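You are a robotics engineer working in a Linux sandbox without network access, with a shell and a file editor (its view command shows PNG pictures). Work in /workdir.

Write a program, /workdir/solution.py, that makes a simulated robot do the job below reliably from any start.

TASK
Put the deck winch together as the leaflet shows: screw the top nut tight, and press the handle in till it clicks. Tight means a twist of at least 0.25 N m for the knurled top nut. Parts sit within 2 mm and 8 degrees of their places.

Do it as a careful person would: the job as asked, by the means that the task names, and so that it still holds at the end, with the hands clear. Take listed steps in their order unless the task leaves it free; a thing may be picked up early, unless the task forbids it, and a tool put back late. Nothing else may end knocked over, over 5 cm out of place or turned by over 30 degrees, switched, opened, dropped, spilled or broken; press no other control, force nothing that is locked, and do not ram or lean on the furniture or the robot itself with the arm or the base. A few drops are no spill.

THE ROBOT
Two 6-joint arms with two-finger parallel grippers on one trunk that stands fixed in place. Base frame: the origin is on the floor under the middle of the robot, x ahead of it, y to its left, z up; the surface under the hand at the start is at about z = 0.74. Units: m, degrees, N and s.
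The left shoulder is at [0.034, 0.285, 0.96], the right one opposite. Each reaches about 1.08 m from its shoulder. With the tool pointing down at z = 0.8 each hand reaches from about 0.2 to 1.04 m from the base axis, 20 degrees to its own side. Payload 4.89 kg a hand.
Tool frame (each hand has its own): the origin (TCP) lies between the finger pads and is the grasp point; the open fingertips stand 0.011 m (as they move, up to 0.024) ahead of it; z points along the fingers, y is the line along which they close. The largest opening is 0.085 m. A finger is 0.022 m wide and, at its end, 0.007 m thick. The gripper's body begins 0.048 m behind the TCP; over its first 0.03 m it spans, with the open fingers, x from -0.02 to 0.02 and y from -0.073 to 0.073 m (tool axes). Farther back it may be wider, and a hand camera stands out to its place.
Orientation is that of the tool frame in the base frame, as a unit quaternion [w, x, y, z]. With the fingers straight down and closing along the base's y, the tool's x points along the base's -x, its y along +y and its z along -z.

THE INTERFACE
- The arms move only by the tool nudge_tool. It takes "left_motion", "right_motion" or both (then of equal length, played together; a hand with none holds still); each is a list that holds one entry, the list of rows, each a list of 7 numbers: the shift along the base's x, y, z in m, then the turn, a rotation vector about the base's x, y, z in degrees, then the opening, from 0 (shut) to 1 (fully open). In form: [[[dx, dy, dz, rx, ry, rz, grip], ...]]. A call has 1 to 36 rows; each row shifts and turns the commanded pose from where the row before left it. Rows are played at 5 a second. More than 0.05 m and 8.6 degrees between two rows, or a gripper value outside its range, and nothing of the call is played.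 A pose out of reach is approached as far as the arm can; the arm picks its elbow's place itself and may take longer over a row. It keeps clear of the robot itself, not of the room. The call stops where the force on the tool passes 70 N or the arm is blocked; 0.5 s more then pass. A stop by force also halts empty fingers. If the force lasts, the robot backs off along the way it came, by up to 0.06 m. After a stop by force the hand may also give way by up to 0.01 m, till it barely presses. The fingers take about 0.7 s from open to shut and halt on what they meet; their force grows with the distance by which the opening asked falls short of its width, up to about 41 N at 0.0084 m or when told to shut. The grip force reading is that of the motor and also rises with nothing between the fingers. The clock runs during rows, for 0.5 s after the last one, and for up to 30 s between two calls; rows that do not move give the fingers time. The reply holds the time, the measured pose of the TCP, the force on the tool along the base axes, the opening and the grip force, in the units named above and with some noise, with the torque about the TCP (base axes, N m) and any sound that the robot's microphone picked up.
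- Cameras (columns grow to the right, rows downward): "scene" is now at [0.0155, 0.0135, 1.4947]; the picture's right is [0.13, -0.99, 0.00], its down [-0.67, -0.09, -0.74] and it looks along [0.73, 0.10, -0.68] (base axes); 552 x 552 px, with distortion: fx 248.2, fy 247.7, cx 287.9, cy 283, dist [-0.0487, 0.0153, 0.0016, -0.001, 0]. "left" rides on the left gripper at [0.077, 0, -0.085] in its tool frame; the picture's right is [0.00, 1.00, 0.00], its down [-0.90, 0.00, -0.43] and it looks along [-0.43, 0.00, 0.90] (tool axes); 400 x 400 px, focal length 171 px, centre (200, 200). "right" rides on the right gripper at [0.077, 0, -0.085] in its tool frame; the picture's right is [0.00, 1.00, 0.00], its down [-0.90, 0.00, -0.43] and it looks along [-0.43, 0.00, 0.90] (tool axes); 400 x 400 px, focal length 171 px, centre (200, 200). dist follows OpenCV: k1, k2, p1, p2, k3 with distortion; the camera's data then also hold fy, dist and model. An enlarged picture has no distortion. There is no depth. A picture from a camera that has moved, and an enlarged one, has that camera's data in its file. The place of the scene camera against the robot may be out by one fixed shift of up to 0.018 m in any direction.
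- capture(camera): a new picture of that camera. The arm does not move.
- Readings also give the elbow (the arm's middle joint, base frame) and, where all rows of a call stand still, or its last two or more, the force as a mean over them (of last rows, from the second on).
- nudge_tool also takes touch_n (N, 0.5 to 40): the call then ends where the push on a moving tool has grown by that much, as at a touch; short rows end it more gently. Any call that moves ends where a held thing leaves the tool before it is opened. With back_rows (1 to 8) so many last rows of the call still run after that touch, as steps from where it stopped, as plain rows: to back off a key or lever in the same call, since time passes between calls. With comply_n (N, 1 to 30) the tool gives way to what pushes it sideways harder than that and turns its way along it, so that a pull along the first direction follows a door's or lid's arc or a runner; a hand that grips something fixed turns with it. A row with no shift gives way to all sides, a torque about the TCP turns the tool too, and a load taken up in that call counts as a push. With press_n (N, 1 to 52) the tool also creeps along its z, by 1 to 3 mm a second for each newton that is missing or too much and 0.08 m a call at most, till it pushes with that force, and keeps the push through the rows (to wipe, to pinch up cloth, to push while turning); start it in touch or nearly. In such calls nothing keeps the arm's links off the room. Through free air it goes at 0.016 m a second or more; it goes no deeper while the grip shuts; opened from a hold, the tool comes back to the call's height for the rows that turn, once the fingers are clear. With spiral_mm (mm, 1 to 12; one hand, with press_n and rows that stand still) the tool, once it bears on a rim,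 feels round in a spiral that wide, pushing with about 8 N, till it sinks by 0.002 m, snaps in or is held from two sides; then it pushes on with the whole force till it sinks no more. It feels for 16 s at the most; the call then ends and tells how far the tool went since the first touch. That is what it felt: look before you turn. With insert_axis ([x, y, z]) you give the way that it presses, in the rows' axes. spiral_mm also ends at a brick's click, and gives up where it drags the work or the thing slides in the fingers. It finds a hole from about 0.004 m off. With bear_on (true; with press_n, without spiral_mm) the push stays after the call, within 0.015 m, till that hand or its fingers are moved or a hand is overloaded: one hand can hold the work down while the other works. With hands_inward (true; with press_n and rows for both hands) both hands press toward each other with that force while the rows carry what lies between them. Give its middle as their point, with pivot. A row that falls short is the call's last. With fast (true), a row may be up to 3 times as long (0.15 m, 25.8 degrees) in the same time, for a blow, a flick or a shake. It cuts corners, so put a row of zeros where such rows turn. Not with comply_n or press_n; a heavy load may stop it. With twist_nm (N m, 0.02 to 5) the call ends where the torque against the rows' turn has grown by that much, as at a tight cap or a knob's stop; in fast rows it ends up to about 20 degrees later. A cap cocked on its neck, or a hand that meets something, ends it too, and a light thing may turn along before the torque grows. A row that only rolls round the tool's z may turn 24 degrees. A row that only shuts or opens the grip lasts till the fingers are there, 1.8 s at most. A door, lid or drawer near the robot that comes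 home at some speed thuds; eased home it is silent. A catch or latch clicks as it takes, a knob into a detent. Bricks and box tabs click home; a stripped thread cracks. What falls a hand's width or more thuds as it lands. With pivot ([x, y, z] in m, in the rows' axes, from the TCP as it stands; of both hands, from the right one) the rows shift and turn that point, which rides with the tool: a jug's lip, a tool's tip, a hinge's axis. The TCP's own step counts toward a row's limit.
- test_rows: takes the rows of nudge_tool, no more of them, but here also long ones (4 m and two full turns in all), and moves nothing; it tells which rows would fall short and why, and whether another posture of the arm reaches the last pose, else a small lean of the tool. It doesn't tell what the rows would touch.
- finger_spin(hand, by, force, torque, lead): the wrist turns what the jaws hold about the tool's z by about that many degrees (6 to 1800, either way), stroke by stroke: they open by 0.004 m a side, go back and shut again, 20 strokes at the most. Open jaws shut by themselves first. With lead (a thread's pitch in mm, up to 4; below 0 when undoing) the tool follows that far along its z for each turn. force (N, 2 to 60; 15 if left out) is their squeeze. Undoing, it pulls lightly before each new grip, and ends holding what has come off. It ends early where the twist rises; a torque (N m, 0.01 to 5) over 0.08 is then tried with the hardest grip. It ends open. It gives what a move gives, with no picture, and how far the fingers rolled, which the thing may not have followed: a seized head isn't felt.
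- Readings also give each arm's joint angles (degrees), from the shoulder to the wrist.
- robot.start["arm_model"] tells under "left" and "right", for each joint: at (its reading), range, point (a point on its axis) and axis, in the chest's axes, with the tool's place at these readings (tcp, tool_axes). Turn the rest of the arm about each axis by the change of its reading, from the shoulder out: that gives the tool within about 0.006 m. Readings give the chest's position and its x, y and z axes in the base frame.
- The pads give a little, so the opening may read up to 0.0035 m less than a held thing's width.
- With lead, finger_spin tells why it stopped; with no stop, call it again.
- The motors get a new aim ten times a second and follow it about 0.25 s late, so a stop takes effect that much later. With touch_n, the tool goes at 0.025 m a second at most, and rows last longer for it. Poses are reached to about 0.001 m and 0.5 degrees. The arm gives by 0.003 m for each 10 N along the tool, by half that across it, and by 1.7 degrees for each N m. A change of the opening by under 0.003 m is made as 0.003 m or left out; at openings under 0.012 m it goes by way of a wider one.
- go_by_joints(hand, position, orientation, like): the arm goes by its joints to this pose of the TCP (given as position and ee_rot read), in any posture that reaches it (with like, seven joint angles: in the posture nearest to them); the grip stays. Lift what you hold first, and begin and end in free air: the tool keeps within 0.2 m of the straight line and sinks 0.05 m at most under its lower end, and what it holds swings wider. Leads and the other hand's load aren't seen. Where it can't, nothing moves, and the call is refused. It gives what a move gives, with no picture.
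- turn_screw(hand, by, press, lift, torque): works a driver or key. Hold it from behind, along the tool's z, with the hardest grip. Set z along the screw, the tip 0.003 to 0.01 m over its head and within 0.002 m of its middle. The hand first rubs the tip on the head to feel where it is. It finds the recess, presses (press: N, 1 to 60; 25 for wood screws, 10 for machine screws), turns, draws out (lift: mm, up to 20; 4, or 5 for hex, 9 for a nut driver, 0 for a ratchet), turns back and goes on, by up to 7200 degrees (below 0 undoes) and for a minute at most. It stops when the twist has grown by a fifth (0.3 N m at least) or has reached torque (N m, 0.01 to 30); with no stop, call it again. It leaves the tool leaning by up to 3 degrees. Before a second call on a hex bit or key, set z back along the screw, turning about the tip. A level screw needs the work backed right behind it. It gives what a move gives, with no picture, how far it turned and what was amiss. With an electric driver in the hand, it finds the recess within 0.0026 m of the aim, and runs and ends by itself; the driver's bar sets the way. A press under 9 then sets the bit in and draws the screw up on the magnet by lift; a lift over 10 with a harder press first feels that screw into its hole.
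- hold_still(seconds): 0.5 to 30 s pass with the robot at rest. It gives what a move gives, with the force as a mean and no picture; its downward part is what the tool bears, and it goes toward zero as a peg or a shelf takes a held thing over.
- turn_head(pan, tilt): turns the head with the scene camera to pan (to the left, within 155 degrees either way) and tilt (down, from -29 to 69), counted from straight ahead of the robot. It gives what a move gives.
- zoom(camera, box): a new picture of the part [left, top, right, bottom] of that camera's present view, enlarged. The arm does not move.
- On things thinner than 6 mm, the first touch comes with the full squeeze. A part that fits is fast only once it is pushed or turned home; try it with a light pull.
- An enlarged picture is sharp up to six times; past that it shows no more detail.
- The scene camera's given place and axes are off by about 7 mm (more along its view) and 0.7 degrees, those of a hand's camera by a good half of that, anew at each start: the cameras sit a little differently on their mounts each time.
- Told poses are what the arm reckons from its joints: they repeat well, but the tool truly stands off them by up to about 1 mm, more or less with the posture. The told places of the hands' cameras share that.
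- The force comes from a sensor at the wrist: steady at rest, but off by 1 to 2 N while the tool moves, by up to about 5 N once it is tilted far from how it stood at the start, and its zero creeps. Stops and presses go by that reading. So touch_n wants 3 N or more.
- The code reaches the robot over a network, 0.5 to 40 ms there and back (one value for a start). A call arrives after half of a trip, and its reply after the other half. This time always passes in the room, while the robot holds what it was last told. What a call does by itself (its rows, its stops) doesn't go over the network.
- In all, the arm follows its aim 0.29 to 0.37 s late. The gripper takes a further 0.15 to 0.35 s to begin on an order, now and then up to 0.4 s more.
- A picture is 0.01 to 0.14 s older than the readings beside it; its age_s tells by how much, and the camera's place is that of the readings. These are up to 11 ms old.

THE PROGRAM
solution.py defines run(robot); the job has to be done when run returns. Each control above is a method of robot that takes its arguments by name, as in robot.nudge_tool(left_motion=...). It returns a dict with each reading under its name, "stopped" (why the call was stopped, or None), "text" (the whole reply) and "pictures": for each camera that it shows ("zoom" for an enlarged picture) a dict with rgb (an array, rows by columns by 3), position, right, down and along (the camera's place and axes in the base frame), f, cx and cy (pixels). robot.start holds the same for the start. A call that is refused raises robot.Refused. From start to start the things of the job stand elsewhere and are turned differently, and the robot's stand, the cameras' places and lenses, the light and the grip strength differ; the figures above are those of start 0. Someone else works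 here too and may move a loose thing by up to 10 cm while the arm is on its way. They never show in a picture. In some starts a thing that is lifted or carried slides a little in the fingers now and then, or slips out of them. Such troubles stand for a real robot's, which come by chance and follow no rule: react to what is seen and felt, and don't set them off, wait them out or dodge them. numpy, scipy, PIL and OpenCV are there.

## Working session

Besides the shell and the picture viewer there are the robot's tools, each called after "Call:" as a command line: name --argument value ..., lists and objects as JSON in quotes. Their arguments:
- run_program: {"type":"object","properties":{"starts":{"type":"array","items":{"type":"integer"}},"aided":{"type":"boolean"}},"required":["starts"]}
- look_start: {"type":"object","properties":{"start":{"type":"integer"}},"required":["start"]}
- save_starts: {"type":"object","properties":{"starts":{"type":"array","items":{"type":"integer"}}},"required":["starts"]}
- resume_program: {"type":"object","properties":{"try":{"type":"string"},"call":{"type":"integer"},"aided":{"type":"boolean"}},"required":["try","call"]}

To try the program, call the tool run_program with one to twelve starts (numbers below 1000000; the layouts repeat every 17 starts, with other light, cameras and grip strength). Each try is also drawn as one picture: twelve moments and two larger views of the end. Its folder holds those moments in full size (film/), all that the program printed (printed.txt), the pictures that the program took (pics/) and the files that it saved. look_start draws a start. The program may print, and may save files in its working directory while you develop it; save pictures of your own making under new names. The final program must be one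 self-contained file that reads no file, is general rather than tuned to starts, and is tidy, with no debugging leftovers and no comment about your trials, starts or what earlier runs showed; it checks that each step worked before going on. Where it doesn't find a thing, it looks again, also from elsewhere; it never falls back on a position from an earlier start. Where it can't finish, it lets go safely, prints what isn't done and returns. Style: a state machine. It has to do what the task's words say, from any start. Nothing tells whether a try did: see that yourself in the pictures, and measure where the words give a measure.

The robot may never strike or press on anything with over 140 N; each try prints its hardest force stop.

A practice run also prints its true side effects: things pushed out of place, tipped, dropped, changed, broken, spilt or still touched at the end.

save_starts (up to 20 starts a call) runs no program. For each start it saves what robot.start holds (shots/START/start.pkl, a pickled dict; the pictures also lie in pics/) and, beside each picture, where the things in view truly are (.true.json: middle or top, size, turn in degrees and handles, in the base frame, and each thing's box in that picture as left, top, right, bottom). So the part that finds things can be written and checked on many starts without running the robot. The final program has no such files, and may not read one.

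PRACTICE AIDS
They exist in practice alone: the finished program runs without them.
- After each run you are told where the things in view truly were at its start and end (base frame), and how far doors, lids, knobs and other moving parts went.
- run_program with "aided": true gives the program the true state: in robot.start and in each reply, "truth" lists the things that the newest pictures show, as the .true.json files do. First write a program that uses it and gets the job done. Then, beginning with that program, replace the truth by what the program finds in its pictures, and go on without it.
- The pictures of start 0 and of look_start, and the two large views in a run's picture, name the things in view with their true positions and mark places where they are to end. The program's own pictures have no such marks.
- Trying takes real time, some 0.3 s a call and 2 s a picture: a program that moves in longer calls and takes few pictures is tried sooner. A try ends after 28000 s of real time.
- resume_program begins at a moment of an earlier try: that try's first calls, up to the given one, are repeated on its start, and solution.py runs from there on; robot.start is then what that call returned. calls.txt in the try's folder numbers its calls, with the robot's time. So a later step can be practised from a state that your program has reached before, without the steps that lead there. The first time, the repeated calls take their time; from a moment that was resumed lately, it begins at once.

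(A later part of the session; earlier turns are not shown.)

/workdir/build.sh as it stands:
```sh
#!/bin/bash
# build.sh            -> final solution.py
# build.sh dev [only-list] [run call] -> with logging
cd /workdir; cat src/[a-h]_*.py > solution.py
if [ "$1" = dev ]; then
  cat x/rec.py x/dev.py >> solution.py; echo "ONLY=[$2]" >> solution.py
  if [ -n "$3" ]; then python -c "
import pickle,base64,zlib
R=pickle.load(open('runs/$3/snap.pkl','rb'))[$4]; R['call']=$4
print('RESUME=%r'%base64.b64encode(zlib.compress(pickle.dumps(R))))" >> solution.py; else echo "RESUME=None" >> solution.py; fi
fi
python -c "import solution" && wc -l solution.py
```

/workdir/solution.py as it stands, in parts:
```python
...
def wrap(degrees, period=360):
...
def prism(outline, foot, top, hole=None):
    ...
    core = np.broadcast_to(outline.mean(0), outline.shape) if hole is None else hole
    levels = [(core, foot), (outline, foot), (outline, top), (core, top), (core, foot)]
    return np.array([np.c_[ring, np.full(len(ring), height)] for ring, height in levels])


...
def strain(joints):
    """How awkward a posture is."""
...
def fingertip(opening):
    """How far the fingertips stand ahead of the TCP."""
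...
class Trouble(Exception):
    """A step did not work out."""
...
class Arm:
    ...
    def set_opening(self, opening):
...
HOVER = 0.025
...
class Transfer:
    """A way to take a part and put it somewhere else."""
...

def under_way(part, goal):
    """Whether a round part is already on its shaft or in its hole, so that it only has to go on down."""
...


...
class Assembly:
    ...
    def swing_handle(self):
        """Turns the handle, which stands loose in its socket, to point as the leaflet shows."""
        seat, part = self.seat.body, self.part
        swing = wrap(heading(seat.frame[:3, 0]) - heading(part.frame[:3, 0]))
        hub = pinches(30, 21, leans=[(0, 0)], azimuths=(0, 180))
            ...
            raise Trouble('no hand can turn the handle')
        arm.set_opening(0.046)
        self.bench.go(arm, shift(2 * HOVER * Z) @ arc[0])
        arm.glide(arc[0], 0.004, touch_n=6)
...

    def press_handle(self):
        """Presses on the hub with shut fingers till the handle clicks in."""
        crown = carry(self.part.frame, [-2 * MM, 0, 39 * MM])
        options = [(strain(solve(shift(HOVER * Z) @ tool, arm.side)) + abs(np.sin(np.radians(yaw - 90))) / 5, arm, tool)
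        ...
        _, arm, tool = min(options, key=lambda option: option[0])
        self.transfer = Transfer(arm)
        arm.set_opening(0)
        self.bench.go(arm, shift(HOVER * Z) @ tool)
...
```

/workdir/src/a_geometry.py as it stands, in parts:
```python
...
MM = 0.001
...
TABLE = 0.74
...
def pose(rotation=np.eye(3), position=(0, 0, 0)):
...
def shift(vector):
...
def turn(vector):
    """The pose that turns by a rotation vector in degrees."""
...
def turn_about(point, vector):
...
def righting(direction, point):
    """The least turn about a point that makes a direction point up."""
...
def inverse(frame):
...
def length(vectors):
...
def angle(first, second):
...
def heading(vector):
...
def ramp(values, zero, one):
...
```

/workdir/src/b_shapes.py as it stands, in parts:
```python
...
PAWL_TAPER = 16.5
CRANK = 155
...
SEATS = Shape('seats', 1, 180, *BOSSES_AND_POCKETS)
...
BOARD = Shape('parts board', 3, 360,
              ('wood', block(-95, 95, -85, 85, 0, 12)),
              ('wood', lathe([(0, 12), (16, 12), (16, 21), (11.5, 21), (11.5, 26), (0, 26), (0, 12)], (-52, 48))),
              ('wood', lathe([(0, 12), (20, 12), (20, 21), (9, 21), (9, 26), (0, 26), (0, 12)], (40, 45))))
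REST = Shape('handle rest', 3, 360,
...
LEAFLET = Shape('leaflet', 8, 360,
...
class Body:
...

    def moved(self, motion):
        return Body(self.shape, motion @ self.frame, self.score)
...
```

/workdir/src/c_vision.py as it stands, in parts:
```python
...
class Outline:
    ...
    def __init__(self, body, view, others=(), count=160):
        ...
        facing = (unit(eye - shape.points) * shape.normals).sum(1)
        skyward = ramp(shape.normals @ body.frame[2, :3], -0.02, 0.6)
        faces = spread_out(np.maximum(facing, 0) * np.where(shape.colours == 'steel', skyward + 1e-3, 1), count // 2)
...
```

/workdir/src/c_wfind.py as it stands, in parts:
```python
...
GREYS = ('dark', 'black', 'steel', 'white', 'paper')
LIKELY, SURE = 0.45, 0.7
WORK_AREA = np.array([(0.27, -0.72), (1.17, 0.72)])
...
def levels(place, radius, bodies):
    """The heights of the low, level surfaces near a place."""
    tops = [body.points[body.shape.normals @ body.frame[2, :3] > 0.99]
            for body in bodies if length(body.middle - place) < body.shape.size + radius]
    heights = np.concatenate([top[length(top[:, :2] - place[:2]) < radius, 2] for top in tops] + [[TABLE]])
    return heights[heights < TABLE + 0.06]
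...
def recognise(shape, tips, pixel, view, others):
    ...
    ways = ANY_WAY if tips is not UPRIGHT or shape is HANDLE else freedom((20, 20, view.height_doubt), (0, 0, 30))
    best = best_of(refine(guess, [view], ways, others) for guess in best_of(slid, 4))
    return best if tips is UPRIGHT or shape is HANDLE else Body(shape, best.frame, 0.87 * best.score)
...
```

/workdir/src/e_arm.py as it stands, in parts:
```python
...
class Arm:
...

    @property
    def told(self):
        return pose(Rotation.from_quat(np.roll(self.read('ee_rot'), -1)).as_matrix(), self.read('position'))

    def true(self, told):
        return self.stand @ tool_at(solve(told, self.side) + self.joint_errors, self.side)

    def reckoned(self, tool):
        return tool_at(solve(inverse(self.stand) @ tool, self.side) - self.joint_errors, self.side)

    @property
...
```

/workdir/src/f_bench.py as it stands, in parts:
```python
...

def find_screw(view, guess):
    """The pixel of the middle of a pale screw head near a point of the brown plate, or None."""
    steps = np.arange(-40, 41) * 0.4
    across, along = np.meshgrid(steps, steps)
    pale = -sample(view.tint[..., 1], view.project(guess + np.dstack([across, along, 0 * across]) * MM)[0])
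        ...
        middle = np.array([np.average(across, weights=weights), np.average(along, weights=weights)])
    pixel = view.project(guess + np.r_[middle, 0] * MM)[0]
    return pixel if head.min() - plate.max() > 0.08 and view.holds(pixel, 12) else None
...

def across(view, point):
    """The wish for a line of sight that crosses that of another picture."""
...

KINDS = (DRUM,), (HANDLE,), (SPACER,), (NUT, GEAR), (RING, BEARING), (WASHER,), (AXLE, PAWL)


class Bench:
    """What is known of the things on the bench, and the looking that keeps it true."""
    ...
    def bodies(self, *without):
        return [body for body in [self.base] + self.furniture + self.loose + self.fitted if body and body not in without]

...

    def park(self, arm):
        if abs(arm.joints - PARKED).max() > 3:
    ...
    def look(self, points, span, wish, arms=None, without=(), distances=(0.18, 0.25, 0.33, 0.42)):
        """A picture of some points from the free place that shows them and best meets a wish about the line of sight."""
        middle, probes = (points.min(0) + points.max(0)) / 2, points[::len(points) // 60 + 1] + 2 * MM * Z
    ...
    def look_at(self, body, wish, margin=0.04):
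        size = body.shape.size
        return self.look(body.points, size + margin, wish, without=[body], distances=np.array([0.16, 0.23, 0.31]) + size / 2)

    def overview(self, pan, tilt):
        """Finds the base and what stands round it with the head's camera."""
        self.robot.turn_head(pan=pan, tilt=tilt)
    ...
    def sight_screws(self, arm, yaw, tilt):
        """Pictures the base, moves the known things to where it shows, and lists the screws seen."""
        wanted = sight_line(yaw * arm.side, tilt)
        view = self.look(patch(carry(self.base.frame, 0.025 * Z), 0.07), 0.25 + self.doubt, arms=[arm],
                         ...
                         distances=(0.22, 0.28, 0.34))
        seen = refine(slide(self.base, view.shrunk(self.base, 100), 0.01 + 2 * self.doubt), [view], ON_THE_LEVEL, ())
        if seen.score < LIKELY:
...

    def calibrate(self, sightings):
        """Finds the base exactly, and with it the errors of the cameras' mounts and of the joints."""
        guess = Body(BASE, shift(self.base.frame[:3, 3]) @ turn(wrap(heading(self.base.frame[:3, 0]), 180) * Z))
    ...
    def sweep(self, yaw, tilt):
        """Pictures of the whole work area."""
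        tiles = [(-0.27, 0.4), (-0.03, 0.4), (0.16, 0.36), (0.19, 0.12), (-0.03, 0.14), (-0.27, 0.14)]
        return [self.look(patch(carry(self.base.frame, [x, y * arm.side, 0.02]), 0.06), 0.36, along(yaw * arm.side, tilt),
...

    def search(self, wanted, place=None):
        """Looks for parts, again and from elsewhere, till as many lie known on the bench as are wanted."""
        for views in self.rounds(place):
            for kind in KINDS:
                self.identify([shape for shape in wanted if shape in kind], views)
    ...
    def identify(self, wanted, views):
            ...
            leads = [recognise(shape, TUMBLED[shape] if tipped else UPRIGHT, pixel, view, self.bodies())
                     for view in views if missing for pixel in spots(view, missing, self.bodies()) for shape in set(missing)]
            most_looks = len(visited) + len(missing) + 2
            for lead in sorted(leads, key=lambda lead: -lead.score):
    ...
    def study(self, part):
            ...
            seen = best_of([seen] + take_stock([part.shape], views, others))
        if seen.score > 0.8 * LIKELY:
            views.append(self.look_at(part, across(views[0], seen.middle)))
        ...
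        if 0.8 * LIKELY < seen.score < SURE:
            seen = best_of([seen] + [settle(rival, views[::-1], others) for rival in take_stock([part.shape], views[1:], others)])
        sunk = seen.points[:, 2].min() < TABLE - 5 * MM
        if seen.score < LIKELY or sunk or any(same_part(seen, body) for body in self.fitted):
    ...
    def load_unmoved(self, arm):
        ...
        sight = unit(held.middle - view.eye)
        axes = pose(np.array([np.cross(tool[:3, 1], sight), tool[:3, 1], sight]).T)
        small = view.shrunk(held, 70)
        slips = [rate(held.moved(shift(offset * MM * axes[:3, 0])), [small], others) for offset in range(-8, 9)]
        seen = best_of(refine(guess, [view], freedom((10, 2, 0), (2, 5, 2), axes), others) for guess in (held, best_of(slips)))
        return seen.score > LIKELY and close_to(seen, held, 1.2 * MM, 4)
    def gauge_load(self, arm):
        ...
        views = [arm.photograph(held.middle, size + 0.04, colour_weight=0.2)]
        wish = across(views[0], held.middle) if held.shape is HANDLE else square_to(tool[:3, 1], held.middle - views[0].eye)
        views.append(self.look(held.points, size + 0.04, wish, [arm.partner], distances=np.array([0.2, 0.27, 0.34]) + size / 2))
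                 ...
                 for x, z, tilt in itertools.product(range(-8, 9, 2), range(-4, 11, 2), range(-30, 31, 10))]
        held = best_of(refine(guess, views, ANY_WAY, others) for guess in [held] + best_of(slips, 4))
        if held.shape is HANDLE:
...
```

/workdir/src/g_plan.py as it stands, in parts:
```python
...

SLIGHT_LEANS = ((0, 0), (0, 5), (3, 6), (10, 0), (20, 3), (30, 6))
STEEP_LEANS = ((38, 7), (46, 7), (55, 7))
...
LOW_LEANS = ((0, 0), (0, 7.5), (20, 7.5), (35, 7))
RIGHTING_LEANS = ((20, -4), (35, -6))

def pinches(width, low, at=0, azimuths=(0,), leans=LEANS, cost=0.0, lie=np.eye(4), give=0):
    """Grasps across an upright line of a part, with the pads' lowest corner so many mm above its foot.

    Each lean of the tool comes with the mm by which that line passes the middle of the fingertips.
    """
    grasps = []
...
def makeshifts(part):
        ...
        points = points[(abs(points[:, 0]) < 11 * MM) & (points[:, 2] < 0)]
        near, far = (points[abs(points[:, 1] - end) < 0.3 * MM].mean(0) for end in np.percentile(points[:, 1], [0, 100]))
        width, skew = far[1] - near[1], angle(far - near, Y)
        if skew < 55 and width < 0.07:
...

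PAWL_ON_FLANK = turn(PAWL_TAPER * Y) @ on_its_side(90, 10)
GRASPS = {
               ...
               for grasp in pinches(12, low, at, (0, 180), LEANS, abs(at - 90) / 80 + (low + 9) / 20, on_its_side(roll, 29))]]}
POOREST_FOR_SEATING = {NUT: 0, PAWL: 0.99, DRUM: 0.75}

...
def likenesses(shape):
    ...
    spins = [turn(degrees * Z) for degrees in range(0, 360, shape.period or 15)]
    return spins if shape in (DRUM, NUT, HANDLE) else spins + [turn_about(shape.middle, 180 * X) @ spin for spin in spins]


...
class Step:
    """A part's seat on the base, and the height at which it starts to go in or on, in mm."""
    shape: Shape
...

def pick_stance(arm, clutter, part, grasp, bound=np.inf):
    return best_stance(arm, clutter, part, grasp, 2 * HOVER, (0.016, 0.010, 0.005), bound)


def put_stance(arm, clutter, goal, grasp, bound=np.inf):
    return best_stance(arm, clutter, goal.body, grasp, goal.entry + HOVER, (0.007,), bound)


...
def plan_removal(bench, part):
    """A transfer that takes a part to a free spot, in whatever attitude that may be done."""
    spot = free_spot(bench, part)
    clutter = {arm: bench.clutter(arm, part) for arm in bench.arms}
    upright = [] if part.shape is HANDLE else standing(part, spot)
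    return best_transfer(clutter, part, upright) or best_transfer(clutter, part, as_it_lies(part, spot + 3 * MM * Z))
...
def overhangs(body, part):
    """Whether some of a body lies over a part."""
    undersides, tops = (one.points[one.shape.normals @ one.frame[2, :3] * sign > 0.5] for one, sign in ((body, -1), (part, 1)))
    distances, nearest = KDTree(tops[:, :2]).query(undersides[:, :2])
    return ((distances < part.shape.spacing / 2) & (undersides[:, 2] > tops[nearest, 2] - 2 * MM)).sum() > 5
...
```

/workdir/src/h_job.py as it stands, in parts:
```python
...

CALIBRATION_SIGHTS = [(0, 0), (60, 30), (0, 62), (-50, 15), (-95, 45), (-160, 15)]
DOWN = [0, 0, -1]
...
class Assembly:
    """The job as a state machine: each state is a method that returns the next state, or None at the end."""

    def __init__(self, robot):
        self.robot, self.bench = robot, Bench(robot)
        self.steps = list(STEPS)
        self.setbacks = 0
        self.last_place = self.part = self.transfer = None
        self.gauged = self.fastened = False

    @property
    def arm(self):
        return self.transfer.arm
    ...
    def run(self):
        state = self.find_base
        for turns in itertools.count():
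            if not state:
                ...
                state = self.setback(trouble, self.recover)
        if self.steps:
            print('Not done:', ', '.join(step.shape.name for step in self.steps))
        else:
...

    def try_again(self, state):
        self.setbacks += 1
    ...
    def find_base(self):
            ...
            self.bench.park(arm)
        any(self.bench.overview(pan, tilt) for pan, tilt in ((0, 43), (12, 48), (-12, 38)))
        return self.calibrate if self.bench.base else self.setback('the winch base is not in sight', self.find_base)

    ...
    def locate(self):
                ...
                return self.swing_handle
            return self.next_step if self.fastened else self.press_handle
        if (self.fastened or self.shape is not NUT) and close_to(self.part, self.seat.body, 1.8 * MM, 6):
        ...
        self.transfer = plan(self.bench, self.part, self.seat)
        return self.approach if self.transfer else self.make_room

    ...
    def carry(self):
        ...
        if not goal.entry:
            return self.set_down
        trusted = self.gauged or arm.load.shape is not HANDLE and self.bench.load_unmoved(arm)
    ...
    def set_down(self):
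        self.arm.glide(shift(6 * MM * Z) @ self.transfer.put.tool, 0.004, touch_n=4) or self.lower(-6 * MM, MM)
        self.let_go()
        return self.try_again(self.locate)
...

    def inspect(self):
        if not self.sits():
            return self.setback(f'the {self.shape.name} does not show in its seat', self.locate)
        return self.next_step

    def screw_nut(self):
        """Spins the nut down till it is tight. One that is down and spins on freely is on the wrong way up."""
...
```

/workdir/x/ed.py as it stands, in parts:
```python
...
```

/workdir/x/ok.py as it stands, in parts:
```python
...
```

```bash
cd /workdir && python - <<'E'
exec(open('x/ed.py').read())
between(F,"    across, along = np.meshgrid(steps, steps)","    pixel = view.project(guess + np.r_[middle",'''    x, y = np.meshgrid(steps, steps)
    pale = -sample(view.tint[..., 1], view.project(guess + np.dstack([x, y, 0 * x]) * MM)[0])
    smooth = cv2.GaussianBlur(pale, (0, 0), 6)[26:-26, 26:-26]
    middle = steps[26:][list(cv2.minMaxLoc(smooth)[3])]
    for _ in range(3):
        radius = np.hypot(x - middle[0], y - middle[1])
        head, plate = pale[radius < 4], pale[(radius > 6.8) & (radius < 8.5)]
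        contrast = max(np.median(head) - np.median(plate), 0.2)
        weights = ramp((pale - np.median(plate)) / contrast, 0.3, 0.7) * (radius < 7.5)
        if weights.sum() < 1:
            return None
        middle = np.array([np.average(x, weights=weights), np.average(y, weights=weights)])
''')
sub(F,'''KINDS = (DRUM,), (HANDLE,), (SPACER,), (NUT, GEAR), (RING, BEARING), (WASHER,), (AXLE, PAWL)


''','')
sub(F,"def find_screw(",'''ALIKE_IN_COLOUR = (DRUM,), (HANDLE,), (SPACER,), (NUT, GEAR), (RING, BEARING), (WASHER,), (AXLE, PAWL)
SWEEP_TILES = (-0.27, 0.4), (-0.03, 0.4), (0.16, 0.36), (0.19, 0.12), (-0.03, 0.14), (-0.27, 0.14)


def find_screw(''')
sub(F,"for kind in KINDS:","for kind in ALIKE_IN_COLOUR:")
between(F,"        return [body for body in [self.base] + self.furniture","    def park(",'''        known = [self.base] + self.furniture + self.loose + self.fitted
        return [body for body in known if body and body not in without]

    def clutter(self, arm, *without):
        """What an arm has to avoid. The other arm counts as parked unless it holds something."""
        other = arm.partner
        joints, carried = (other.joints, [other.held]) if other.load else (PARKED, [])
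        hand = carry(tool_at(joints, other.side), [-0.03 * Z, 0.05 * X - 0.1 * Z])
        unsure = [reversed_leaflet(body) for body in self.furniture if body.shape is LEAFLET and self.doubt]
        return Clutter(self.bodies(*without) + unsure + carried, np.r_[skeleton(joints, other.side), hand],
                       self.doubt, self.floor)

    def clutter_by_arm(self, *without):
        return {arm: self.clutter(arm, *without) for arm in self.arms}

''')
sub(F,'''"""A picture of some points from the free place that shows them and best meets a wish about the line of sight."""''','''"""A picture of some points from the free place that shows them and best meets a wish for a line of sight."""''')
sub(F,'''        size = body.shape.size
        return self.look(body.points, size + margin, wish, without=[body], distances=np.array([0.16, 0.23, 0.31]) + size / 2)
''','''        distances = np.array([0.16, 0.23, 0.31]) + body.shape.size / 2
        return self.look(body.points, body.shape.size + margin, wish, without=[body], distances=distances)
''')
between(F,"        wanted = sight_line(yaw * arm.side, tilt)","        seen = refine(slide(self.base",'''        plate = patch(carry(self.base.frame, 0.025 * Z), 0.07)
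        view = self.look(plate, 0.25 + self.doubt, headed(yaw * arm.side, tilt), [arm], distances=(0.22, 0.28, 0.34))
''')
sub(F,"def across(view, point):",'''def headed(yaw, tilt):
    """The wish for a certain line of sight, with the hand headed the same way."""
    return lambda sight, tool: along(yaw, tilt)(sight, tool) + angle(tool[:3, 1], sight_line(yaw, tilt)[:3, 1]) / 40


def across(view, point):''')
between(F,"        tiles = [(-0.27, 0.4)","    def search(",'''        tiles = [(arm, patch(carry(self.base.frame, [x, y * arm.side, 0.02]), 0.06))
                 for arm in self.arms for x, y in SWEEP_TILES]
        return [self.look(tile, 0.36, along(yaw * arm.side, tilt), [arm], distances=(0.3, 0.36, 0.42))
                for arm, tile in tiles]

    def look_round(self, place, yaws, tilt):
        """Pictures of the bench round a place, one for each heading."""
        area = patch(np.r_[place[:2], TABLE + 0.02], 0.06)
        return [self.look(area, 0.32, along(yaw, tilt), distances=(0.26, 0.32, 0.38)) for yaw in yaws]

    def rounds(self, place):
        """Ever wider sets of pictures in which to look for something last known at a place."""
        if place is not None:
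            yield self.look_round(place, [0], 0)
            yield self.look_round(place, [80, -80], 35)
        yield self.sweep(0, 0)
        yield self.look_round(carry(self.base.frame, 0.08 * X), [80, -80], 35)
        yield self.sweep(-60, 30)

''')
sub(F,'''for pixel in spots(view, missing, self.bodies()) for shape in set(missing)]''','''for pixel in spots(view, missing, self.bodies())
                     for shape in dict.fromkeys(missing)]''')
sub(F,'''            seen = best_of([seen] + [settle(rival, views[::-1], others) for rival in take_stock([part.shape], views[1:], others)])
''','''            rivals = take_stock([part.shape], views[1:], others)
            seen = best_of([seen] + [settle(rival, views[::-1], others) for rival in rivals])
''')
sub(F,'''        axes = pose(np.array([np.cross(tool[:3, 1], sight), tool[:3, 1], sight]).T)
''','''        ways = freedom((10, 2, 0), (2, 5, 2), pose(np.array([np.cross(tool[:3, 1], sight), tool[:3, 1], sight]).T))
''')
sub(F,'''        ways = freedom((10, 2, 0), (2, 5, 2), pose(np.array([np.cross(tool[:3, 1], sight), tool[:3, 1], sight]).T))
        small = view.shrunk(held, 70)
''','''        axes = pose(np.array([np.cross(tool[:3, 1], sight), tool[:3, 1], sight]).T)
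        small, ways = view.shrunk(held, 70), freedom((10, 2, 0), (2, 5, 2), axes)
''')
sub(F,"[view], freedom((10, 2, 0), (2, 5, 2), axes), others)","[view], ways, others)")
between(F,"        wish = across(views[0], held.middle) if held.shape","        held = best_of(refine(guess, views, ANY_WAY",'''        sight, distances = held.middle - views[0].eye, np.array([0.2, 0.27, 0.34]) + size / 2
        wish = across(views[0], held.middle) if held.shape is HANDLE else square_to(tool[:3, 1], sight)
        views.append(self.look(held.points, size + 0.04, wish, [arm.partner], distances=distances))
        small, pads = [view.shrunk(held, 40) for view in views], carry(tool, 0.015 * Z)
        motions = [shift(tool[:3, :3] @ [x, 0, z] * MM) @ turn_about(pads, tilt * tool[:3, 1])
                   for x, z, tilt in itertools.product(range(-8, 9, 2), range(-4, 11, 2), range(-30, 31, 10))]
        slips = [rate(held.moved(motion), small, others) for motion in motions]
''')
s=open(F).read(); open(F,'w').write(s.replace('0.8 * LIKELY','POSSIBLE'))
s=open(H).read(); open(H,'w').write(s.replace('0.8 * LIKELY','POSSIBLE'))
sub(W,"LIKELY, SURE = 0.45, 0.7","POSSIBLE, LIKELY, SURE = 0.36, 0.45, 0.7")
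sub(F,'''        """Finds the base and what stands round it with the head's camera."""''','''        """Finds the base, the board and the leaflets with the head's camera; tells whether all of them showed."""''')
sub(F,'''        """Finds the base exactly, and with it the errors of the cameras' mounts and of the joints."""''','''        """Finds the base exactly, with the errors of the camera mounts and the joints; tells whether that worked."""''')
E
./build.sh; awk 'length>120{print FILENAME":"FNR": "$0}' src/[a-f]*
```

```text
1998 solution.py
```

```bash
cd /workdir && python - <<'E'
exec(open('x/ed.py').read())
between(G,"PAWL_ON_FLANK =","POOREST_FOR_SEATING =",'''def both_ways(*azimuths):
    return azimuths + tuple(-azimuth for azimuth in azimuths)


PAWL_ON_FLANK = turn(PAWL_TAPER * Y) @ on_its_side(90, 10)
GRASPS = {
    AXLE: [*pinches(10, 12.5),
           *pinches(10, 17, cost=0.3),
           *pinches(10, 6, leans=[(32, -6.3), (44, -5.5)], cost=0.5),
           *rolled_over(10, 28)],
    GEAR: [*pinches(28.2, 2.5, azimuths=[15], leans=SLIGHT_LEANS),
           *pinches(28.2, 7, azimuths=[15], leans=SLIGHT_LEANS, cost=0.6),
           *pinches(28.2, -3, azimuths=[15], leans=STEEP_LEANS),
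           *pinches(28.2, 0.8, azimuths=[15], leans=[(38, 6), (46, 6)], cost=0.3),
           *rolled_over(28.2, 14),
           *rolled_over(28.2, 14, spin=15)],
    PAWL: [*pinches(17.6, 10, at=4.25, azimuths=both_ways(90)),
           *pinches(9, 8, azimuths=(0, 180), cost=0.5),
           *pinches(17.6, 3, at=4.25, azimuths=both_ways(90), leans=[(38, 5), (46, 5), (55, 5)]),
           *pinches(17.6, 15, at=4.25, azimuths=both_ways(90), leans=NO_LEAN, cost=0.6),
           *pinches(9, 15, azimuths=(0, 180), leans=NO_LEAN, cost=1),
           *pinches(17.2, 2.8, at=4.25, azimuths=both_ways(73.5, 106.5), leans=[(32, -7.9)], cost=1),
           *pinches(17, 6, at=4.2, azimuths=both_ways(65, 115), cost=1, give=8),
           *pinches(14, 6, at=3.6, azimuths=both_ways(40, 140), cost=1.2, give=5),
           *pinches(9.6, 6, azimuths=both_ways(16.5, 163.5), cost=1),
           *pinches(20, -3.8, at=1, azimuths=(0, 180), leans=LOW_LEANS, cost=0.3, lie=PAWL_ON_FLANK),
           *pinches(20, -1, azimuths=(0, 180), leans=LOW_LEANS, cost=0.9, lie=PAWL_ON_FLANK),
           *pinches(17.2, -4.2, at=4, azimuths=both_ways(90), leans=LOW_LEANS[:3], cost=1.2, lie=PAWL_ON_FLANK)],
    WASHER: [*pinches(42.5, 0),
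             *pinches(42.5, 1, cost=0.4)],
    BEARING: [*pinches(36, 6),
              *pinches(36, 13, cost=0.1),
              *rolled_over(36, 22)],
    SPACER: [*pinches(34, 2.5, leans=SLIGHT_LEANS),
             *pinches(34, 1, leans=STEEP_LEANS),
             *rolled_over(34, 12)],
    DRUM: [*pinches(60, 66, leans=SLIGHT_LEANS),
           *pinches(60, 49, leans=[(62, 7)], give=3),
           *pinches(60, 48, leans=STEEP_LEANS[1:], cost=0.6, give=3),
           *pinches(60, -10, leans=NO_LEAN, cost=0.5, lie=turn(90 * Z) @ on_its_side(90, 61.5), give=6)],
    RING: pinches(58, 1.5),
    NUT: [*pinches(39.5, 2.5, leans=SLIGHT_LEANS),
          *pinches(39.5, 0.8, leans=STEEP_LEANS),
          *rolled_over(39.5, 12),
          *pinches(39.5, 1, cost=0.1, lie=turn_about(NUT.middle, 180 * X))],
    HANDLE: [*pinches(20.5, 19, at=55, azimuths=(0, 180)),
             *pinches(26.4, 60, at=CRANK, azimuths=both_ways(90), leans=CENTRED_LEANS, cost=0.6),
             *[grasp for roll, low, at in itertools.product((90, -90), (-9, -3), (65, 90, 115))
               for grasp in pinches(12, low, at, azimuths=(0, 180), cost=abs(at - 90) / 80 + (low + 9) / 20,
                                    lie=on_its_side(roll, 29))]]}
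''')
sub(G,"SLIGHT_LEANS = (","NO_LEAN = ((0, 0),)\nSLIGHT_LEANS = (")
sub(G,"RIGHTING_LEANS = (","CENTRED_LEANS = ((0, 0), (20, 0), (35, 0), (46, 0), (55, 0))\nRIGHTING_LEANS = (")
sub(G,'''    """Grasps across an upright line of a part, with the pads' lowest corner so many mm above its foot.

    Each lean of the tool comes with the mm by which that line passes the middle of the fingertips.
''','''    """Grasps across an upright line at so many mm along a part's x, with the pads reaching as low as given.

    Each lean of the tool comes with the mm by which that line passes the middle of the fingertips.
    All this is counted with the part laid as its lie tells.
''')
sub(G,'''        near, far = (points[abs(points[:, 1] - end) < 0.3 * MM].mean(0) for end in np.percentile(points[:, 1], [0, 100]))
''','''        ends = points[:, 1].min(), points[:, 1].max()
        near, far = (points[abs(points[:, 1] - end) < 0.3 * MM].mean(0) for end in ends)
''')
sub(G,'''    return spins if shape in (DRUM, NUT, HANDLE) else spins + [turn_about(shape.middle, 180 * X) @ spin for spin in spins]
''','''    flips = [] if shape in (DRUM, NUT, HANDLE) else [turn_about(shape.middle, 180 * X) @ spin for spin in spins]
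    return spins + flips
''')
sub(G,'''    undersides, tops = (one.points[one.shape.normals @ one.frame[2, :3] * sign > 0.5] for one, sign in ((body, -1), (part, 1)))
''','''    undersides, tops = body.points[body.skyward < -0.5], part.points[part.skyward > 0.5]
''')
sub(B,'''    def moved(self, motion):''','''    @property
    def skyward(self):
        """For each point, how squarely its face looks up: from -1 to 1."""
        return self.shape.normals @ self.frame[2, :3]

    @property
    def bottom(self):
        return self.points[:, 2].min()

    def moved(self, motion):''')
sub(C,"ramp(shape.normals @ body.frame[2, :3], -0.02, 0.6)","ramp(body.skyward, -0.02, 0.6)")
sub(W,'''    tops = [body.points[body.shape.normals @ body.frame[2, :3] > 0.99]
            for body in bodies if length(body.middle - place) < body.shape.size + radius]
''','''    near = [body for body in bodies if length(body.middle - place) < body.shape.size + radius]
    tops = [body.points[body.skyward > 0.99] for body in near]
''')
import re
for f in F,G,H:
    s=open(f).read()
    s=re.sub(r'\.points\[:, 2\]\.min\(\)','.bottom',s)
    s=re.sub(r'\{arm: bench\.clutter\(arm, ([^)]*)\) for arm in bench\.arms\}',r'bench.clutter_by_arm(\1)',s)
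    open(f,'w').write(s)
sub(G,'''def pick_stance(arm, clutter, part, grasp, bound=np.inf):
''','''def pick_stance(arm, clutter, part, grasp, bound=np.inf):
    """The best stance for taking a part, with the jaws as wide as there is room for."""
''')
sub(G,'''def put_stance(arm, clutter, goal, grasp, bound=np.inf):
''','''def put_stance(arm, clutter, goal, grasp, bound=np.inf):
    """The best stance for putting a part at a goal and letting go of it there."""
''')
sub(G,'''    spot = free_spot(bench, part)
    clutter = bench.clutter_by_arm(part)
''','''    clutter, spot = bench.clutter_by_arm(part), free_spot(bench, part)
''')
sub(G,'''    clutter = bench.clutter_by_arm(part)
    return best_transfer(clutter, part, as_it_lies(part, free_spot(bench, part) + 3 * MM * Z), makeshifts(part))
''','''    clutter, spot = bench.clutter_by_arm(part), free_spot(bench, part)
    return best_transfer(clutter, part, as_it_lies(part, spot + 3 * MM * Z), makeshifts(part))
''')
sub(G,'''    """A part's seat on the base, and the height at which it starts to go in or on, in mm."""''','''    """A part's seat on the base and the height at which it starts to go in or on, in mm, and its heading."""''')
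E
./build.sh; awk 'length>120{print FILENAME":"FNR": "$0}' src/*; python - <<'E'
import sys; sys.path.insert(0,'keep')
import numpy as np, v027_pre_tidy as o, solution as n
for (a,A),(b,B) in zip(o.GRASPS.items(),n.GRASPS.items()):
    assert len(A)==len(B) and all(np.allclose(x.frame,y.frame) and (x.width,x.cost,x.give)==(y.width,y.cost,y.give) for x,y in zip(A,B)),a.name
for k in 'BASE SEATS BOARD REST LEAFLET AXLE GEAR PAWL WASHER BEARING SPACER DRUM RING NUT HANDLE'.split(): assert np.array_equal(getattr(o,k).points,getattr(n,k).points),k
r=np.random.default_rng(0)
for _ in range(200):
    j=r.uniform(*o.JOINT_LIMITS); s=r.choice([-1,1]); T=o.links(j,s)[-1]
    assert np.allclose(T,n.tool_at(j,s)) and np.allclose(o.solve(T,s),n.solve(T,s)) and np.allclose(o.skeleton(j,s),n.skeleton(j,s))
assert np.allclose(o.hand_boxes(.03),n.hand_boxes(.03))
im=r.integers(0,255,(50,50,3),dtype=np.uint8)
assert np.allclose(o.View(im,1,(0,0),np.eye(4)).gradients,n.View(im,1,(0,0),np.eye(4)).gradients,atol=1e-7); g=n.View(im,1,(0,0),np.eye(4)).gradients; print(g.dtype,g.flags.c_contiguous,'same')
E
```

```text
2033 solution.py
src/h_job.py:72:         if place is not None and length((place - self.seat.body.middle)[:2]) < 0.03 and self.shape in self.bench.missing(wanted):
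src/h_job.py:148:             self.transfer.put.tool = shift(self.seat.body.middle - part.middle) @ righting(part.axis, part.middle) @ arm.tool
src/h_job.py:171:         put = put_stance(arm, self.bench.clutter(arm), self.transfer.goal, Grasp(inverse(load.frame), self.transfer.grasp.width))
float32 True same
```

```bash
cd /workdir && python - <<'E'
exec(open('x/ed.py').read())
sub(H,'''    """The job as a state machine: each state is a method that returns the next state, or None at the end."""
''','''    """The job as a state machine: each state is a method that returns the next state, or None at the end.

    Once:            find_base > calibrate > search
    For each part:   locate > approach > grasp > carry (> gauge) > insert > inspect > next_step
    For the nut:     insert > screw_nut > inspect
    For the handle:  insert > locate (> swing_handle) > press_handle > locate > next_step
    To change holds: carry > set_down > locate
    In trouble:      make_room, recover, put_aside
    At the end:      finish
    """
''')
between(H,"        state = self.find_base\n","        if self.steps:\n            print('Not done",'''        state, turns = self.find_base, 0
        while state:
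            turns += 1
            try:
                state = state() if turns <= MOST_TURNS else self.finish()
            except (Trouble, self.robot.Refused) as trouble:
                state = self.setback(trouble, self.recover)
''')
def doc(name,text,args='self'):
    sub(H,f'    def {name}({args}):\n',f'    def {name}({args}):\n        """{text}"""\n')
doc('try_again','Goes on with a state, unless the present step has taken too many goes.','self, state')
sub(H,'''        any(self.bench.overview(pan, tilt) for pan, tilt in ((0, 43), (12, 48), (-12, 38)))
''','''        for pan, tilt in HEAD_SIGHTS:
            if self.bench.overview(pan, tilt):
                break
''')
sub(H,"CALIBRATION_SIGHTS =","HEAD_SIGHTS = [(0, 43), (12, 48), (-12, 38)]\nCALIBRATION_SIGHTS =")
doc('find_base',"Takes the arms out of the head's view and looks for the base.")
doc('calibrate',"Sights the base's screws from many sides with both hands, and then measures the furniture.")
doc('search','Looks for every part that is still to be fitted and whose place is not known.')
sub(H,'''        if place is not None and length((place - self.seat.body.middle)[:2]) < 0.03 and self.shape in self.bench.missing(wanted):
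''','''        last_over_its_seat = place is not None and length((place - self.seat.body.middle)[:2]) < 0.03
        if last_over_its_seat and self.shape in self.bench.missing(wanted):
''')
doc('locate','Measures the wanted part from close by, and decides what it needs next.')
doc('approach','Brings the open hand over the part, and looks whether that is still in its place.')
doc('grasp','Closes the fingers on the part, checks the width between them, and lifts it.')
sub(H,'''            self.transfer.put.tool = shift(self.seat.body.middle - part.middle) @ righting(part.axis, part.middle) @ arm.tool
''','''            upright = righting(part.axis, part.middle) @ arm.tool
            self.transfer.put.tool = shift(self.seat.body.middle - part.middle) @ upright
''')
sub(H,'''        put = put_stance(arm, self.bench.clutter(arm), self.transfer.goal, Grasp(inverse(load.frame), self.transfer.grasp.width))
''','''        grasp = Grasp(inverse(load.frame), self.transfer.grasp.width)
        put = put_stance(arm, self.bench.clutter(arm), self.transfer.goal, grasp)
''')
sub(H,'''        self.arm.glide(shift(6 * MM * Z) @ self.transfer.put.tool, 0.004, touch_n=4) or self.lower(-6 * MM, MM)
''','''        if not self.arm.glide(shift(6 * MM * Z) @ self.transfer.put.tool, 0.004, touch_n=4):
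            self.lower(-6 * MM, MM)
''')
doc('let_go','Opens the hand, notes the part where it was left, and draws the hand up.')
doc('set_down','Lowers the part onto the bench, to be taken anew from there.')
doc('insert','Lowers the part into its seat by touch, and feels round for the way in where it catches.')
between(H,"    def inspect(self):","    def screw_nut",'''    def inspect(self):
        """Looks whether the part sits; in doubt it is measured from two sides, and put right if need be."""
        return self.next_step if self.sits() else self.try_again(self.locate)

''')
doc('next_step','Books the part as fitted and turns to the next one.')
E
./build.sh; awk 'length>120{print FILENAME":"FNR": "$0}' src/*
```

```text
2058 solution.py
```

```bash
cd /workdir && python - <<'E'
exec(open('x/ed.py').read())
between(H,"        seat, part = self.seat.body, self.part\n        swing =","        arm.set_opening(0.046)\n        self.bench.go",'''        part = self.part
        arm, arc = plan_swing(self.bench, part, self.seat.body)
''')
between(H,"        crown = carry(self.part.frame","        self.transfer = Transfer(arm)\n",'''        arm, tool = plan_press(self.bench, self.part)
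''')
sub(G,"def under_way(part, goal):",'''def plan_swing(bench, handle, seat):
    """The arm and the poses by which a hand on the handle's hub turns it to point the way of its seat."""
    pointing = heading(handle.frame[:3, 0])
    shortest = wrap(heading(seat.frame[:3, 0]) - pointing)
    swings = [swing for swing in (shortest, shortest - 360 * np.sign(shortest)) if abs(swing) < 200]
    options = []
    for arm, grasp, swing in itertools.product(bench.arms, HUB_GRASPS, swings):
        start = shift(handle.frame[:3, 3]) @ turn(pointing * Z) @ grasp.frame
        arc = [turn_about(seat.frame[:3, 3], degrees * Z) @ start
               for degrees in np.linspace(0, swing, int(abs(swing) / 5) + 2)]
        options.append((max(strain(solve(tool, arm.side)) for tool in arc), arm, arc))
    cost, arm, arc = min(options, key=lambda option: option[0])
    if cost == np.inf:
        raise Trouble('no hand can turn the handle')
    return arm, arc


def plan_press(bench, handle):
    """The arm and the pose by which shut fingers best bear on the handle's hub."""
    crown, options = carry(handle.frame, [-2 * MM, 0, 39 * MM]), []
    for arm, yaw in itertools.product(bench.arms, range(0, 360, 30)):
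        tool = shift(crown + fingertip(0) * Z) @ sight_line(yaw, 0)
        options.append((strain(solve(shift(HOVER * Z) @ tool, arm.side)) + abs(tool[0, 0]) / 5, arm, tool))
    return min(options, key=lambda option: option[0])[1:]


def under_way(part, goal):''')
sub(G,"POOREST_FOR_SEATING =","HUB_GRASPS = pinches(30, 21, azimuths=(0, 180), leans=NO_LEAN)\nPOOREST_FOR_SEATING =")
import glob
fs=sorted(glob.glob('src/[a-h]_*.py'))
for f in fs:
    s=open(f).read().strip('\n')+'\n'
    open(f,'w').write(s if f==fs[0] else '\n\n'+s)
E
./build.sh; awk 'length>120' solution.py
cat > x/lint.py <<'E'
import ast,re,collections,builtins,symtable
s=open('solution.py').read(); t=ast.parse(s)
words=collections.Counter(re.findall(r'[A-Za-z_]\w*',re.sub(r'""".*?"""','',s,flags=re.S)))
for n in ast.walk(t):
    if isinstance(n,(ast.FunctionDef,ast.ClassDef)) and words[n.name]<2 and not n.name.startswith('__'): print('unused def',n.name)
    if isinstance(n,ast.Name) and isinstance(n.ctx,ast.Store) and words[n.id]<2: print('unused name',n.id)
    if isinstance(n,ast.Attribute) and isinstance(n.ctx,ast.Store) and words[n.attr]<2: print('unused attr',n.attr)
    if isinstance(n,ast.alias) and words[n.asname or n.name]<2: print('unused import',n.name)
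    if isinstance(n,ast.FunctionDef):
        st={x.id for x in ast.walk(n) if isinstance(x,ast.Name) and isinstance(x.ctx,ast.Store)}|{a.arg for a in n.args.args}
        ld={x.id for x in ast.walk(n) if isinstance(x,ast.Name) and isinstance(x.ctx,ast.Load)}
        if st-ld-{'_','self'}: print('unused local',n.name,st-ld-{'_','self'})
top=symtable.symtable(s,'s','exec'); G={x.get_name() for x in top.get_symbols() if x.is_assigned() or x.is_imported() or x.is_namespace()}
F={n.name for n in t.body if isinstance(n,ast.FunctionDef)}
def go(tb):
    for x in tb.get_symbols():
        if x.is_global() and x.get_name() not in G and not hasattr(builtins,x.get_name()): print('undefined',tb.get_name(),x.get_name())
        if tb.get_type()=='function' and x.is_local() and x.get_name() in F: print('shadows',tb.get_name(),x.get_name())
    for c in tb.get_children(): go(c)
go(top)
print('blank runs',len(re.findall(r'\n{4,}',s)),'trailing',len(re.findall(r' +\n',s)))
E
python x/lint.py
```

```text
2076 solution.py
shadows prism levels
shadows _face_samples across
shadows _face_samples along
shadows __init__ along
blank runs 0 trailing 0
```

```bash
cd /workdir && python - <<'E'
exec(open('x/ed.py').read())
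import re
sub(B,"    levels = [(core, foot)","    rings = [(core, foot)"); sub(B,"for ring, height in levels]","for ring, height in rings]")
s=open(F).read()
s=re.sub(r'\balong\(','looking(',s); s=re.sub(r'\bacross\(','crossing(',s); open(F,'w').write(s)
E
./build.sh; awk 'length>120' solution.py; python x/lint.py; cp solution.py keep/v027.py; ./build.sh dev; echo "LIMIT=5400" >> solution.py
```

```text
2076 solution.py
blank runs 0 trailing 0
2201 solution.py
```

Call:
run_program --starts '[110,119,120,121,122,123,124,125,126,127,128,129]'

```text
start 110: the simulator could not run this start; take another

start 119: the simulator could not run this start; take another

start 120: the simulator could not run this start; take another

start 121: the simulator could not run this start; take another

start 122: the simulator could not run this start; take another

start 123: the program ran to its end; ended at 1958 s after 631 calls; force stops 0; side effects: none; picture: runs/027_start123/film.png
truly, at the start (base frame, m): gear axle middle [0.881, 0.324, 0.754], turned 147.0 degrees; winch gear middle [0.681, 0.133, 0.747], turned 78.0 degrees; winch pawl middle [0.653, 0.022, 0.75], turned 69.0 degrees; roller bearing middle [0.748, -0.084, 0.751], turned -160.0 degrees; gear axle middle [0.61, 0.187, 0.754], turned -148.0 degrees; winch gear middle [0.623, 0.248, 0.747], turned -79.0 degrees; winch pawl middle [0.657, -0.23, 0.75], turned 39.0 degrees; roller bearing middle [1.037, 0.032, 0.751], turned -71.0 degrees; thrust washer middle [0.908, 0.267, 0.763], turned -90.0 degrees; bearing spacer middle [0.804, -0.331, 0.746], turned -100.0 degrees; winch drum middle [0.808, -0.22, 0.784], turned -93.0 degrees; top ring middle [0.905, 0.175, 0.765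], turned -90.0 degrees; knurled top nut middle [0.809, 0.081, 0.757], turned -60.0 degrees; winch handle middle [0.925, -0.312, 0.797], turned -90.0 degrees; winch parts board middle [0.86, 0.215, 0.753], turned -90.0 degrees
truly, at the end (base frame, m): gear axle middle [0.84, 0.032, 0.778], turned 74.0 degrees; winch gear middle [0.84, 0.031, 0.781], turned 26.0 degrees; winch pawl middle [0.873, -0.004, 0.774], turned -90.0 degrees; roller bearing middle [0.748, -0.084, 0.751], turned -160.0 degrees; winch gear middle [0.84, -0.032, 0.781], turned -38.0 degrees; winch pawl middle [0.603, -0.248, 0.749], turned -104.0 degrees; roller bearing middle [1.037, 0.032, 0.751], turned -71.0 degrees; thrust washer middle [0.908, 0.267, 0.763], turned -90.0 degrees; bearing spacer middle [0.804, -0.331, 0.746], turned -100.0 degrees; winch drum middle [0.808, -0.22, 0.784], turned -93.0 degrees; top ring middle [0.905, 0.175, 0.765], turned -90.0 degrees; knurled top nut middle [0.809, 0.081, 0.757], turned -60.0 degrees; winch handle middle [0.925, -0.312, 0.797], turned -90.0 degrees
truly, parts that move: anchor down button slides from 0 (shut) to 3 (open) mm: -0 at the start, -0 to -0 on the way, -0 at the end
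left 9

start 124: the program ran to its end; ended at 1571 s after 382 calls; force stops 0; side effects: none; picture: runs/027_start124/film.png
truly, at the start (base frame, m): gear axle middle [0.656, 0.058, 0.754], turned -93.0 degrees; winch gear middle [0.836, 0.522, 0.747], turned -167.0 degrees; winch pawl middle [0.726, 0.027, 0.75], turned -169.0 degrees; roller bearing middle [0.846, -0.132, 0.751], turned 140.0 degrees; gear axle middle [0.736, -0.014, 0.754], turned -134.0 degrees; winch gear middle [0.81, 0.444, 0.747], turned 158.0 degrees; winch pawl middle [0.782, -0.298, 0.75], turned 140.0 degrees; roller bearing middle [0.789, -0.056, 0.751], turned 8.0 degrees; thrust washer middle [0.885, 0.328, 0.763], turned -84.0 degrees; bearing spacer middle [0.992, 0.053, 0.746], turned 174.0 degrees; winch drum middle [0.687, -0.214, 0.784], turned 95.0 degrees; top ring middle [0.892, 0.236, 0.765], turned -84.0 degrees; knurled top nut middle [0.687, 0.232, 0.746], turned 69.0 degrees; winch handle middle [0.878, -0.369, 0.756], turned 97.0 degrees; handle rest middle [0.92, -0.309, 0.754], turned -94.0 degrees
truly, at the end (base frame, m): winch gear middle [0.836, 0.522, 0.747], turned -167.0 degrees; roller bearing middle [0.846, -0.132, 0.751], turned 140.0 degrees; gear axle middle [0.68, 0.12, 0.754], turned -25.0 degrees; winch gear middle [0.81, 0.444, 0.747], turned 158.0 degrees; winch pawl middle [0.782, -0.298, 0.75], turned 140.0 degrees; roller bearing middle [0.789, -0.056, 0.751], turned 8.0 degrees; thrust washer middle [0.885, 0.328, 0.763], turned -84.0 degrees; bearing spacer middle [0.992, 0.053, 0.746], turned 174.0 degrees; winch drum middle [0.687, -0.214, 0.784], turned 95.0 degrees; top ring middle [0.892, 0.236, 0.765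], turned -84.0 degrees; knurled top nut middle [0.687, 0.232, 0.746], turned 69.0 degrees; winch handle middle [0.878, -0.369, 0.756], turned 97.0 degrees; anchor down button middle [0.58, -0.696, 0.778], slid to -0.0 (shut 0.0, open 0.003)
truly, parts that move: anchor down button slides from 0 (shut) to 3 (open) mm: -0 at the start, -0 to -0 on the way, -0 at the end
left 14

start 125: the program ran to its end; ended at 1335 s after 427 calls; force stops 0; side effects: none; picture: runs/027_start125/film.png
truly, at the start (base frame, m): gear axle middle [0.751, 0.148, 0.754], turned -2.0 degrees; winch gear middle [0.883, 0.43, 0.747], turned -72.0 degrees; winch pawl middle [0.937, 0.089, 0.75], turned -123.0 degrees; roller bearing middle [0.9, -0.07, 0.751], turned 84.0 degrees; gear axle middle [0.65, 0.323, 0.754], turned -140.0 degrees; winch gear middle [0.771, 0.5, 0.747], turned 1.0 degrees; winch pawl middle [0.76, -0.345, 0.75], turned -99.0 degrees; roller bearing middle [0.681, 0.053, 0.751], turned -16.0 degrees; thrust washer middle [0.881, 0.321, 0.763], turned -94.0 degrees; bearing spacer middle [0.993, 0.07, 0.746], turned -36.0 degrees; winch drum middle [0.747, -0.211, 0.784], turned 56.0 degrees; top ring middle [0.872, 0.229, 0.765], turned -94.0 degrees; knurled top nut middle [0.71, -0.01, 0.746], turned 176.0 degrees; winch handle middle [0.88, -0.291, 0.797], turned -93.0 degrees; winch parts board middle [0.83, 0.272, 0.753], turned -94.0 degrees
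truly, at the end (base frame, m): gear axle middle [0.84, 0.018, 0.778], turned 42.0 degrees; winch gear middle [0.84, 0.082, 0.781], turned -159.0 degrees; winch pawl middle [0.807, 0.054, 0.774], turned 90.0 degrees; roller bearing middle [0.84, 0.05, 0.806], turned 99.0 degrees; winch gear middle [0.84, 0.018, 0.781], turned 51.0 degrees; roller bearing middle [0.84, 0.05, 0.84], turned -5.0 degrees; thrust washer middle [0.84, 0.05, 0.792], turned -141.0 degrees; bearing spacer middle [0.84, 0.05, 0.823], turned -28.0 degrees; winch drum middle [0.84, 0.05, 0.809], turned 82.0 degrees; top ring middle [0.84, 0.05, 0.857], turned -111.0 degrees; knurled top nut middle [0.84, 0.05, 0.867], turned -125.0 degrees; winch handle middle [0.841, -0.027, 0.908], turned -90.0 degrees; anchor down button middle [0.58, -0.696, 0.778], slid to -0.0 (shut 0.0, open 0.003)
truly, parts that move: anchor down button slides from 0 (shut) to 3 (open) mm: -0 at the start, -0 to -0 on the way, -0 at the end
left 0

start 126: the program ran to its end; ended at 1259 s after 403 calls; force stops 0; side effects: none; picture: runs/027_start126/film.png
truly, at the start (base frame, m): gear axle middle [0.813, 0.337, 0.754], turned -30.0 degrees; winch gear middle [0.715, 0.279, 0.747], turned -116.0 degrees; winch pawl middle [0.575, -0.137, 0.75], turned -11.0 degrees; roller bearing middle [0.884, -0.051, 0.751], turned 178.0 degrees; gear axle middle [0.574, -0.091, 0.754], turned -74.0 degrees; winch gear middle [0.958, -0.116, 0.747], turned 14.0 degrees; winch pawl middle [0.612, -0.128, 0.75], turned 111.0 degrees; roller bearing middle [0.698, -0.29, 0.751], turned 131.0 degrees; thrust washer middle [0.799, 0.145, 0.763], turned -90.0 degrees; bearing spacer middle [0.617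, -0.219, 0.746], turned 176.0 degrees; winch drum middle [0.629, -0.391, 0.784], turned -91.0 degrees; top ring middle [0.796, 0.053, 0.765], turned -90.0 degrees; knurled top nut middle [0.564, 0.047, 0.746], turned 16.0 degrees; winch handle middle [0.806, -0.404, 0.789], turned -80.0 degrees; winch parts board middle [0.751, 0.093, 0.753], turned -90.0 degrees; leaflet middle [0.941, 0.26, 0.873], turned 90.0 degrees
truly, at the end (base frame, m): winch gear middle [0.741, -0.132, 0.781], turned -38.0 degrees; winch pawl middle [0.707, -0.096, 0.774], turned 90.0 degrees; roller bearing middle [0.74, -0.1, 0.806], turned -177.0 degrees; gear axle middle [0.74, -0.132, 0.778], turned -21.0 degrees; winch gear middle [0.74, -0.069, 0.781], turned -69.0 degrees; winch pawl middle [0.773, -0.104, 0.774], turned -90.0 degrees; roller bearing middle [0.74, -0.1, 0.84], turned 140.0 degrees; thrust washer middle [0.74, -0.1, 0.792], turned -130.0 degrees; bearing spacer middle [0.74, -0.1, 0.823], turned 179.0 degrees; winch drum middle [0.74, -0.1, 0.809], turned -59.0 degrees; top ring middle [0.74, -0.1, 0.857], turned -108.0 degrees; knurled top nut middle [0.74, -0.1, 0.867], turned 58.0 degrees; winch handle middle [0.74, -0.177, 0.908], turned -90.0 degrees
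left 0

start 127: the simulator could not run this start; take another

start 128: the simulator could not run this start; take another

start 129: the simulator could not run this start; take another
```

```bash
cd /workdir; df -h /workdir /tmp | cat; du -sh runs; python x/ok.py 027 | cut -c1-400; for s in 110 119 120 121 122 127 128 129; do echo $s $(ls runs/027_start$s | tr '\n' ' ') $(stat -c %y runs/027_start$s/solution.py runs/027_start$s/log.txt | cut -c12-19) $(tail -1 runs/027_start$s/log.txt | cut -c1-80); done
```

```text
Filesystem      Size  Used Avail Use% Mounted on
/dev/vda        252G  7.1G   75G   9% /
/dev/vda        252G  7.1G   75G   9% /
5.7G	runs
start110 FAIL 0 
start119 FAIL 0 
start120 FAIL 0 
start121 FAIL 1 base was not seen well enough
start122 FAIL 0 
start123 FAIL 5 pawl slipped; no pawl is in sight; no pawl is in sight; no pawl is in sight; no pawl is in sight
start124 FAIL 1 gear axle slipped
start125 OK 0 
start126 OK 0 
start127 FAIL 0 
start128 FAIL 0 
start129 FAIL 0 
110 log.txt pics printed.txt solution.py 11:20:44 11:22:11 [37 t91 r84 c8] search gear axle
119 log.txt pics printed.txt solution.py 11:21:04 11:22:36 [38 t93 r90 c8] search gear axle
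120 log.txt pics printed.txt solution.py 11:21:06 11:22:37 [38 t99 r89 c8] search gear axle
121 log.txt pics printed.txt solution.py 11:20:21 11:22:58 [66 t161 r155 c15] search gear axle
122 log.txt pics printed.txt solution.py 11:21:05 11:22:33 [37 t91 r86 c9] search gear axle
127 log.txt pics printed.txt solution.py 11:20:22 11:38:23 106 touch_=4 [ 0.14 -0.15 6.75 0.11 0. 0.04] F [-0.9 0.4 -0.4] M [-0.0
128 log.txt pics printed.txt solution.py 11:21:06 11:22:36 [38 t95 r89 c8] search gear axle
129 log.txt pics printed.txt solution.py 11:20:43 11:22:12 [38 t95 r88 c8] search gear axle
```

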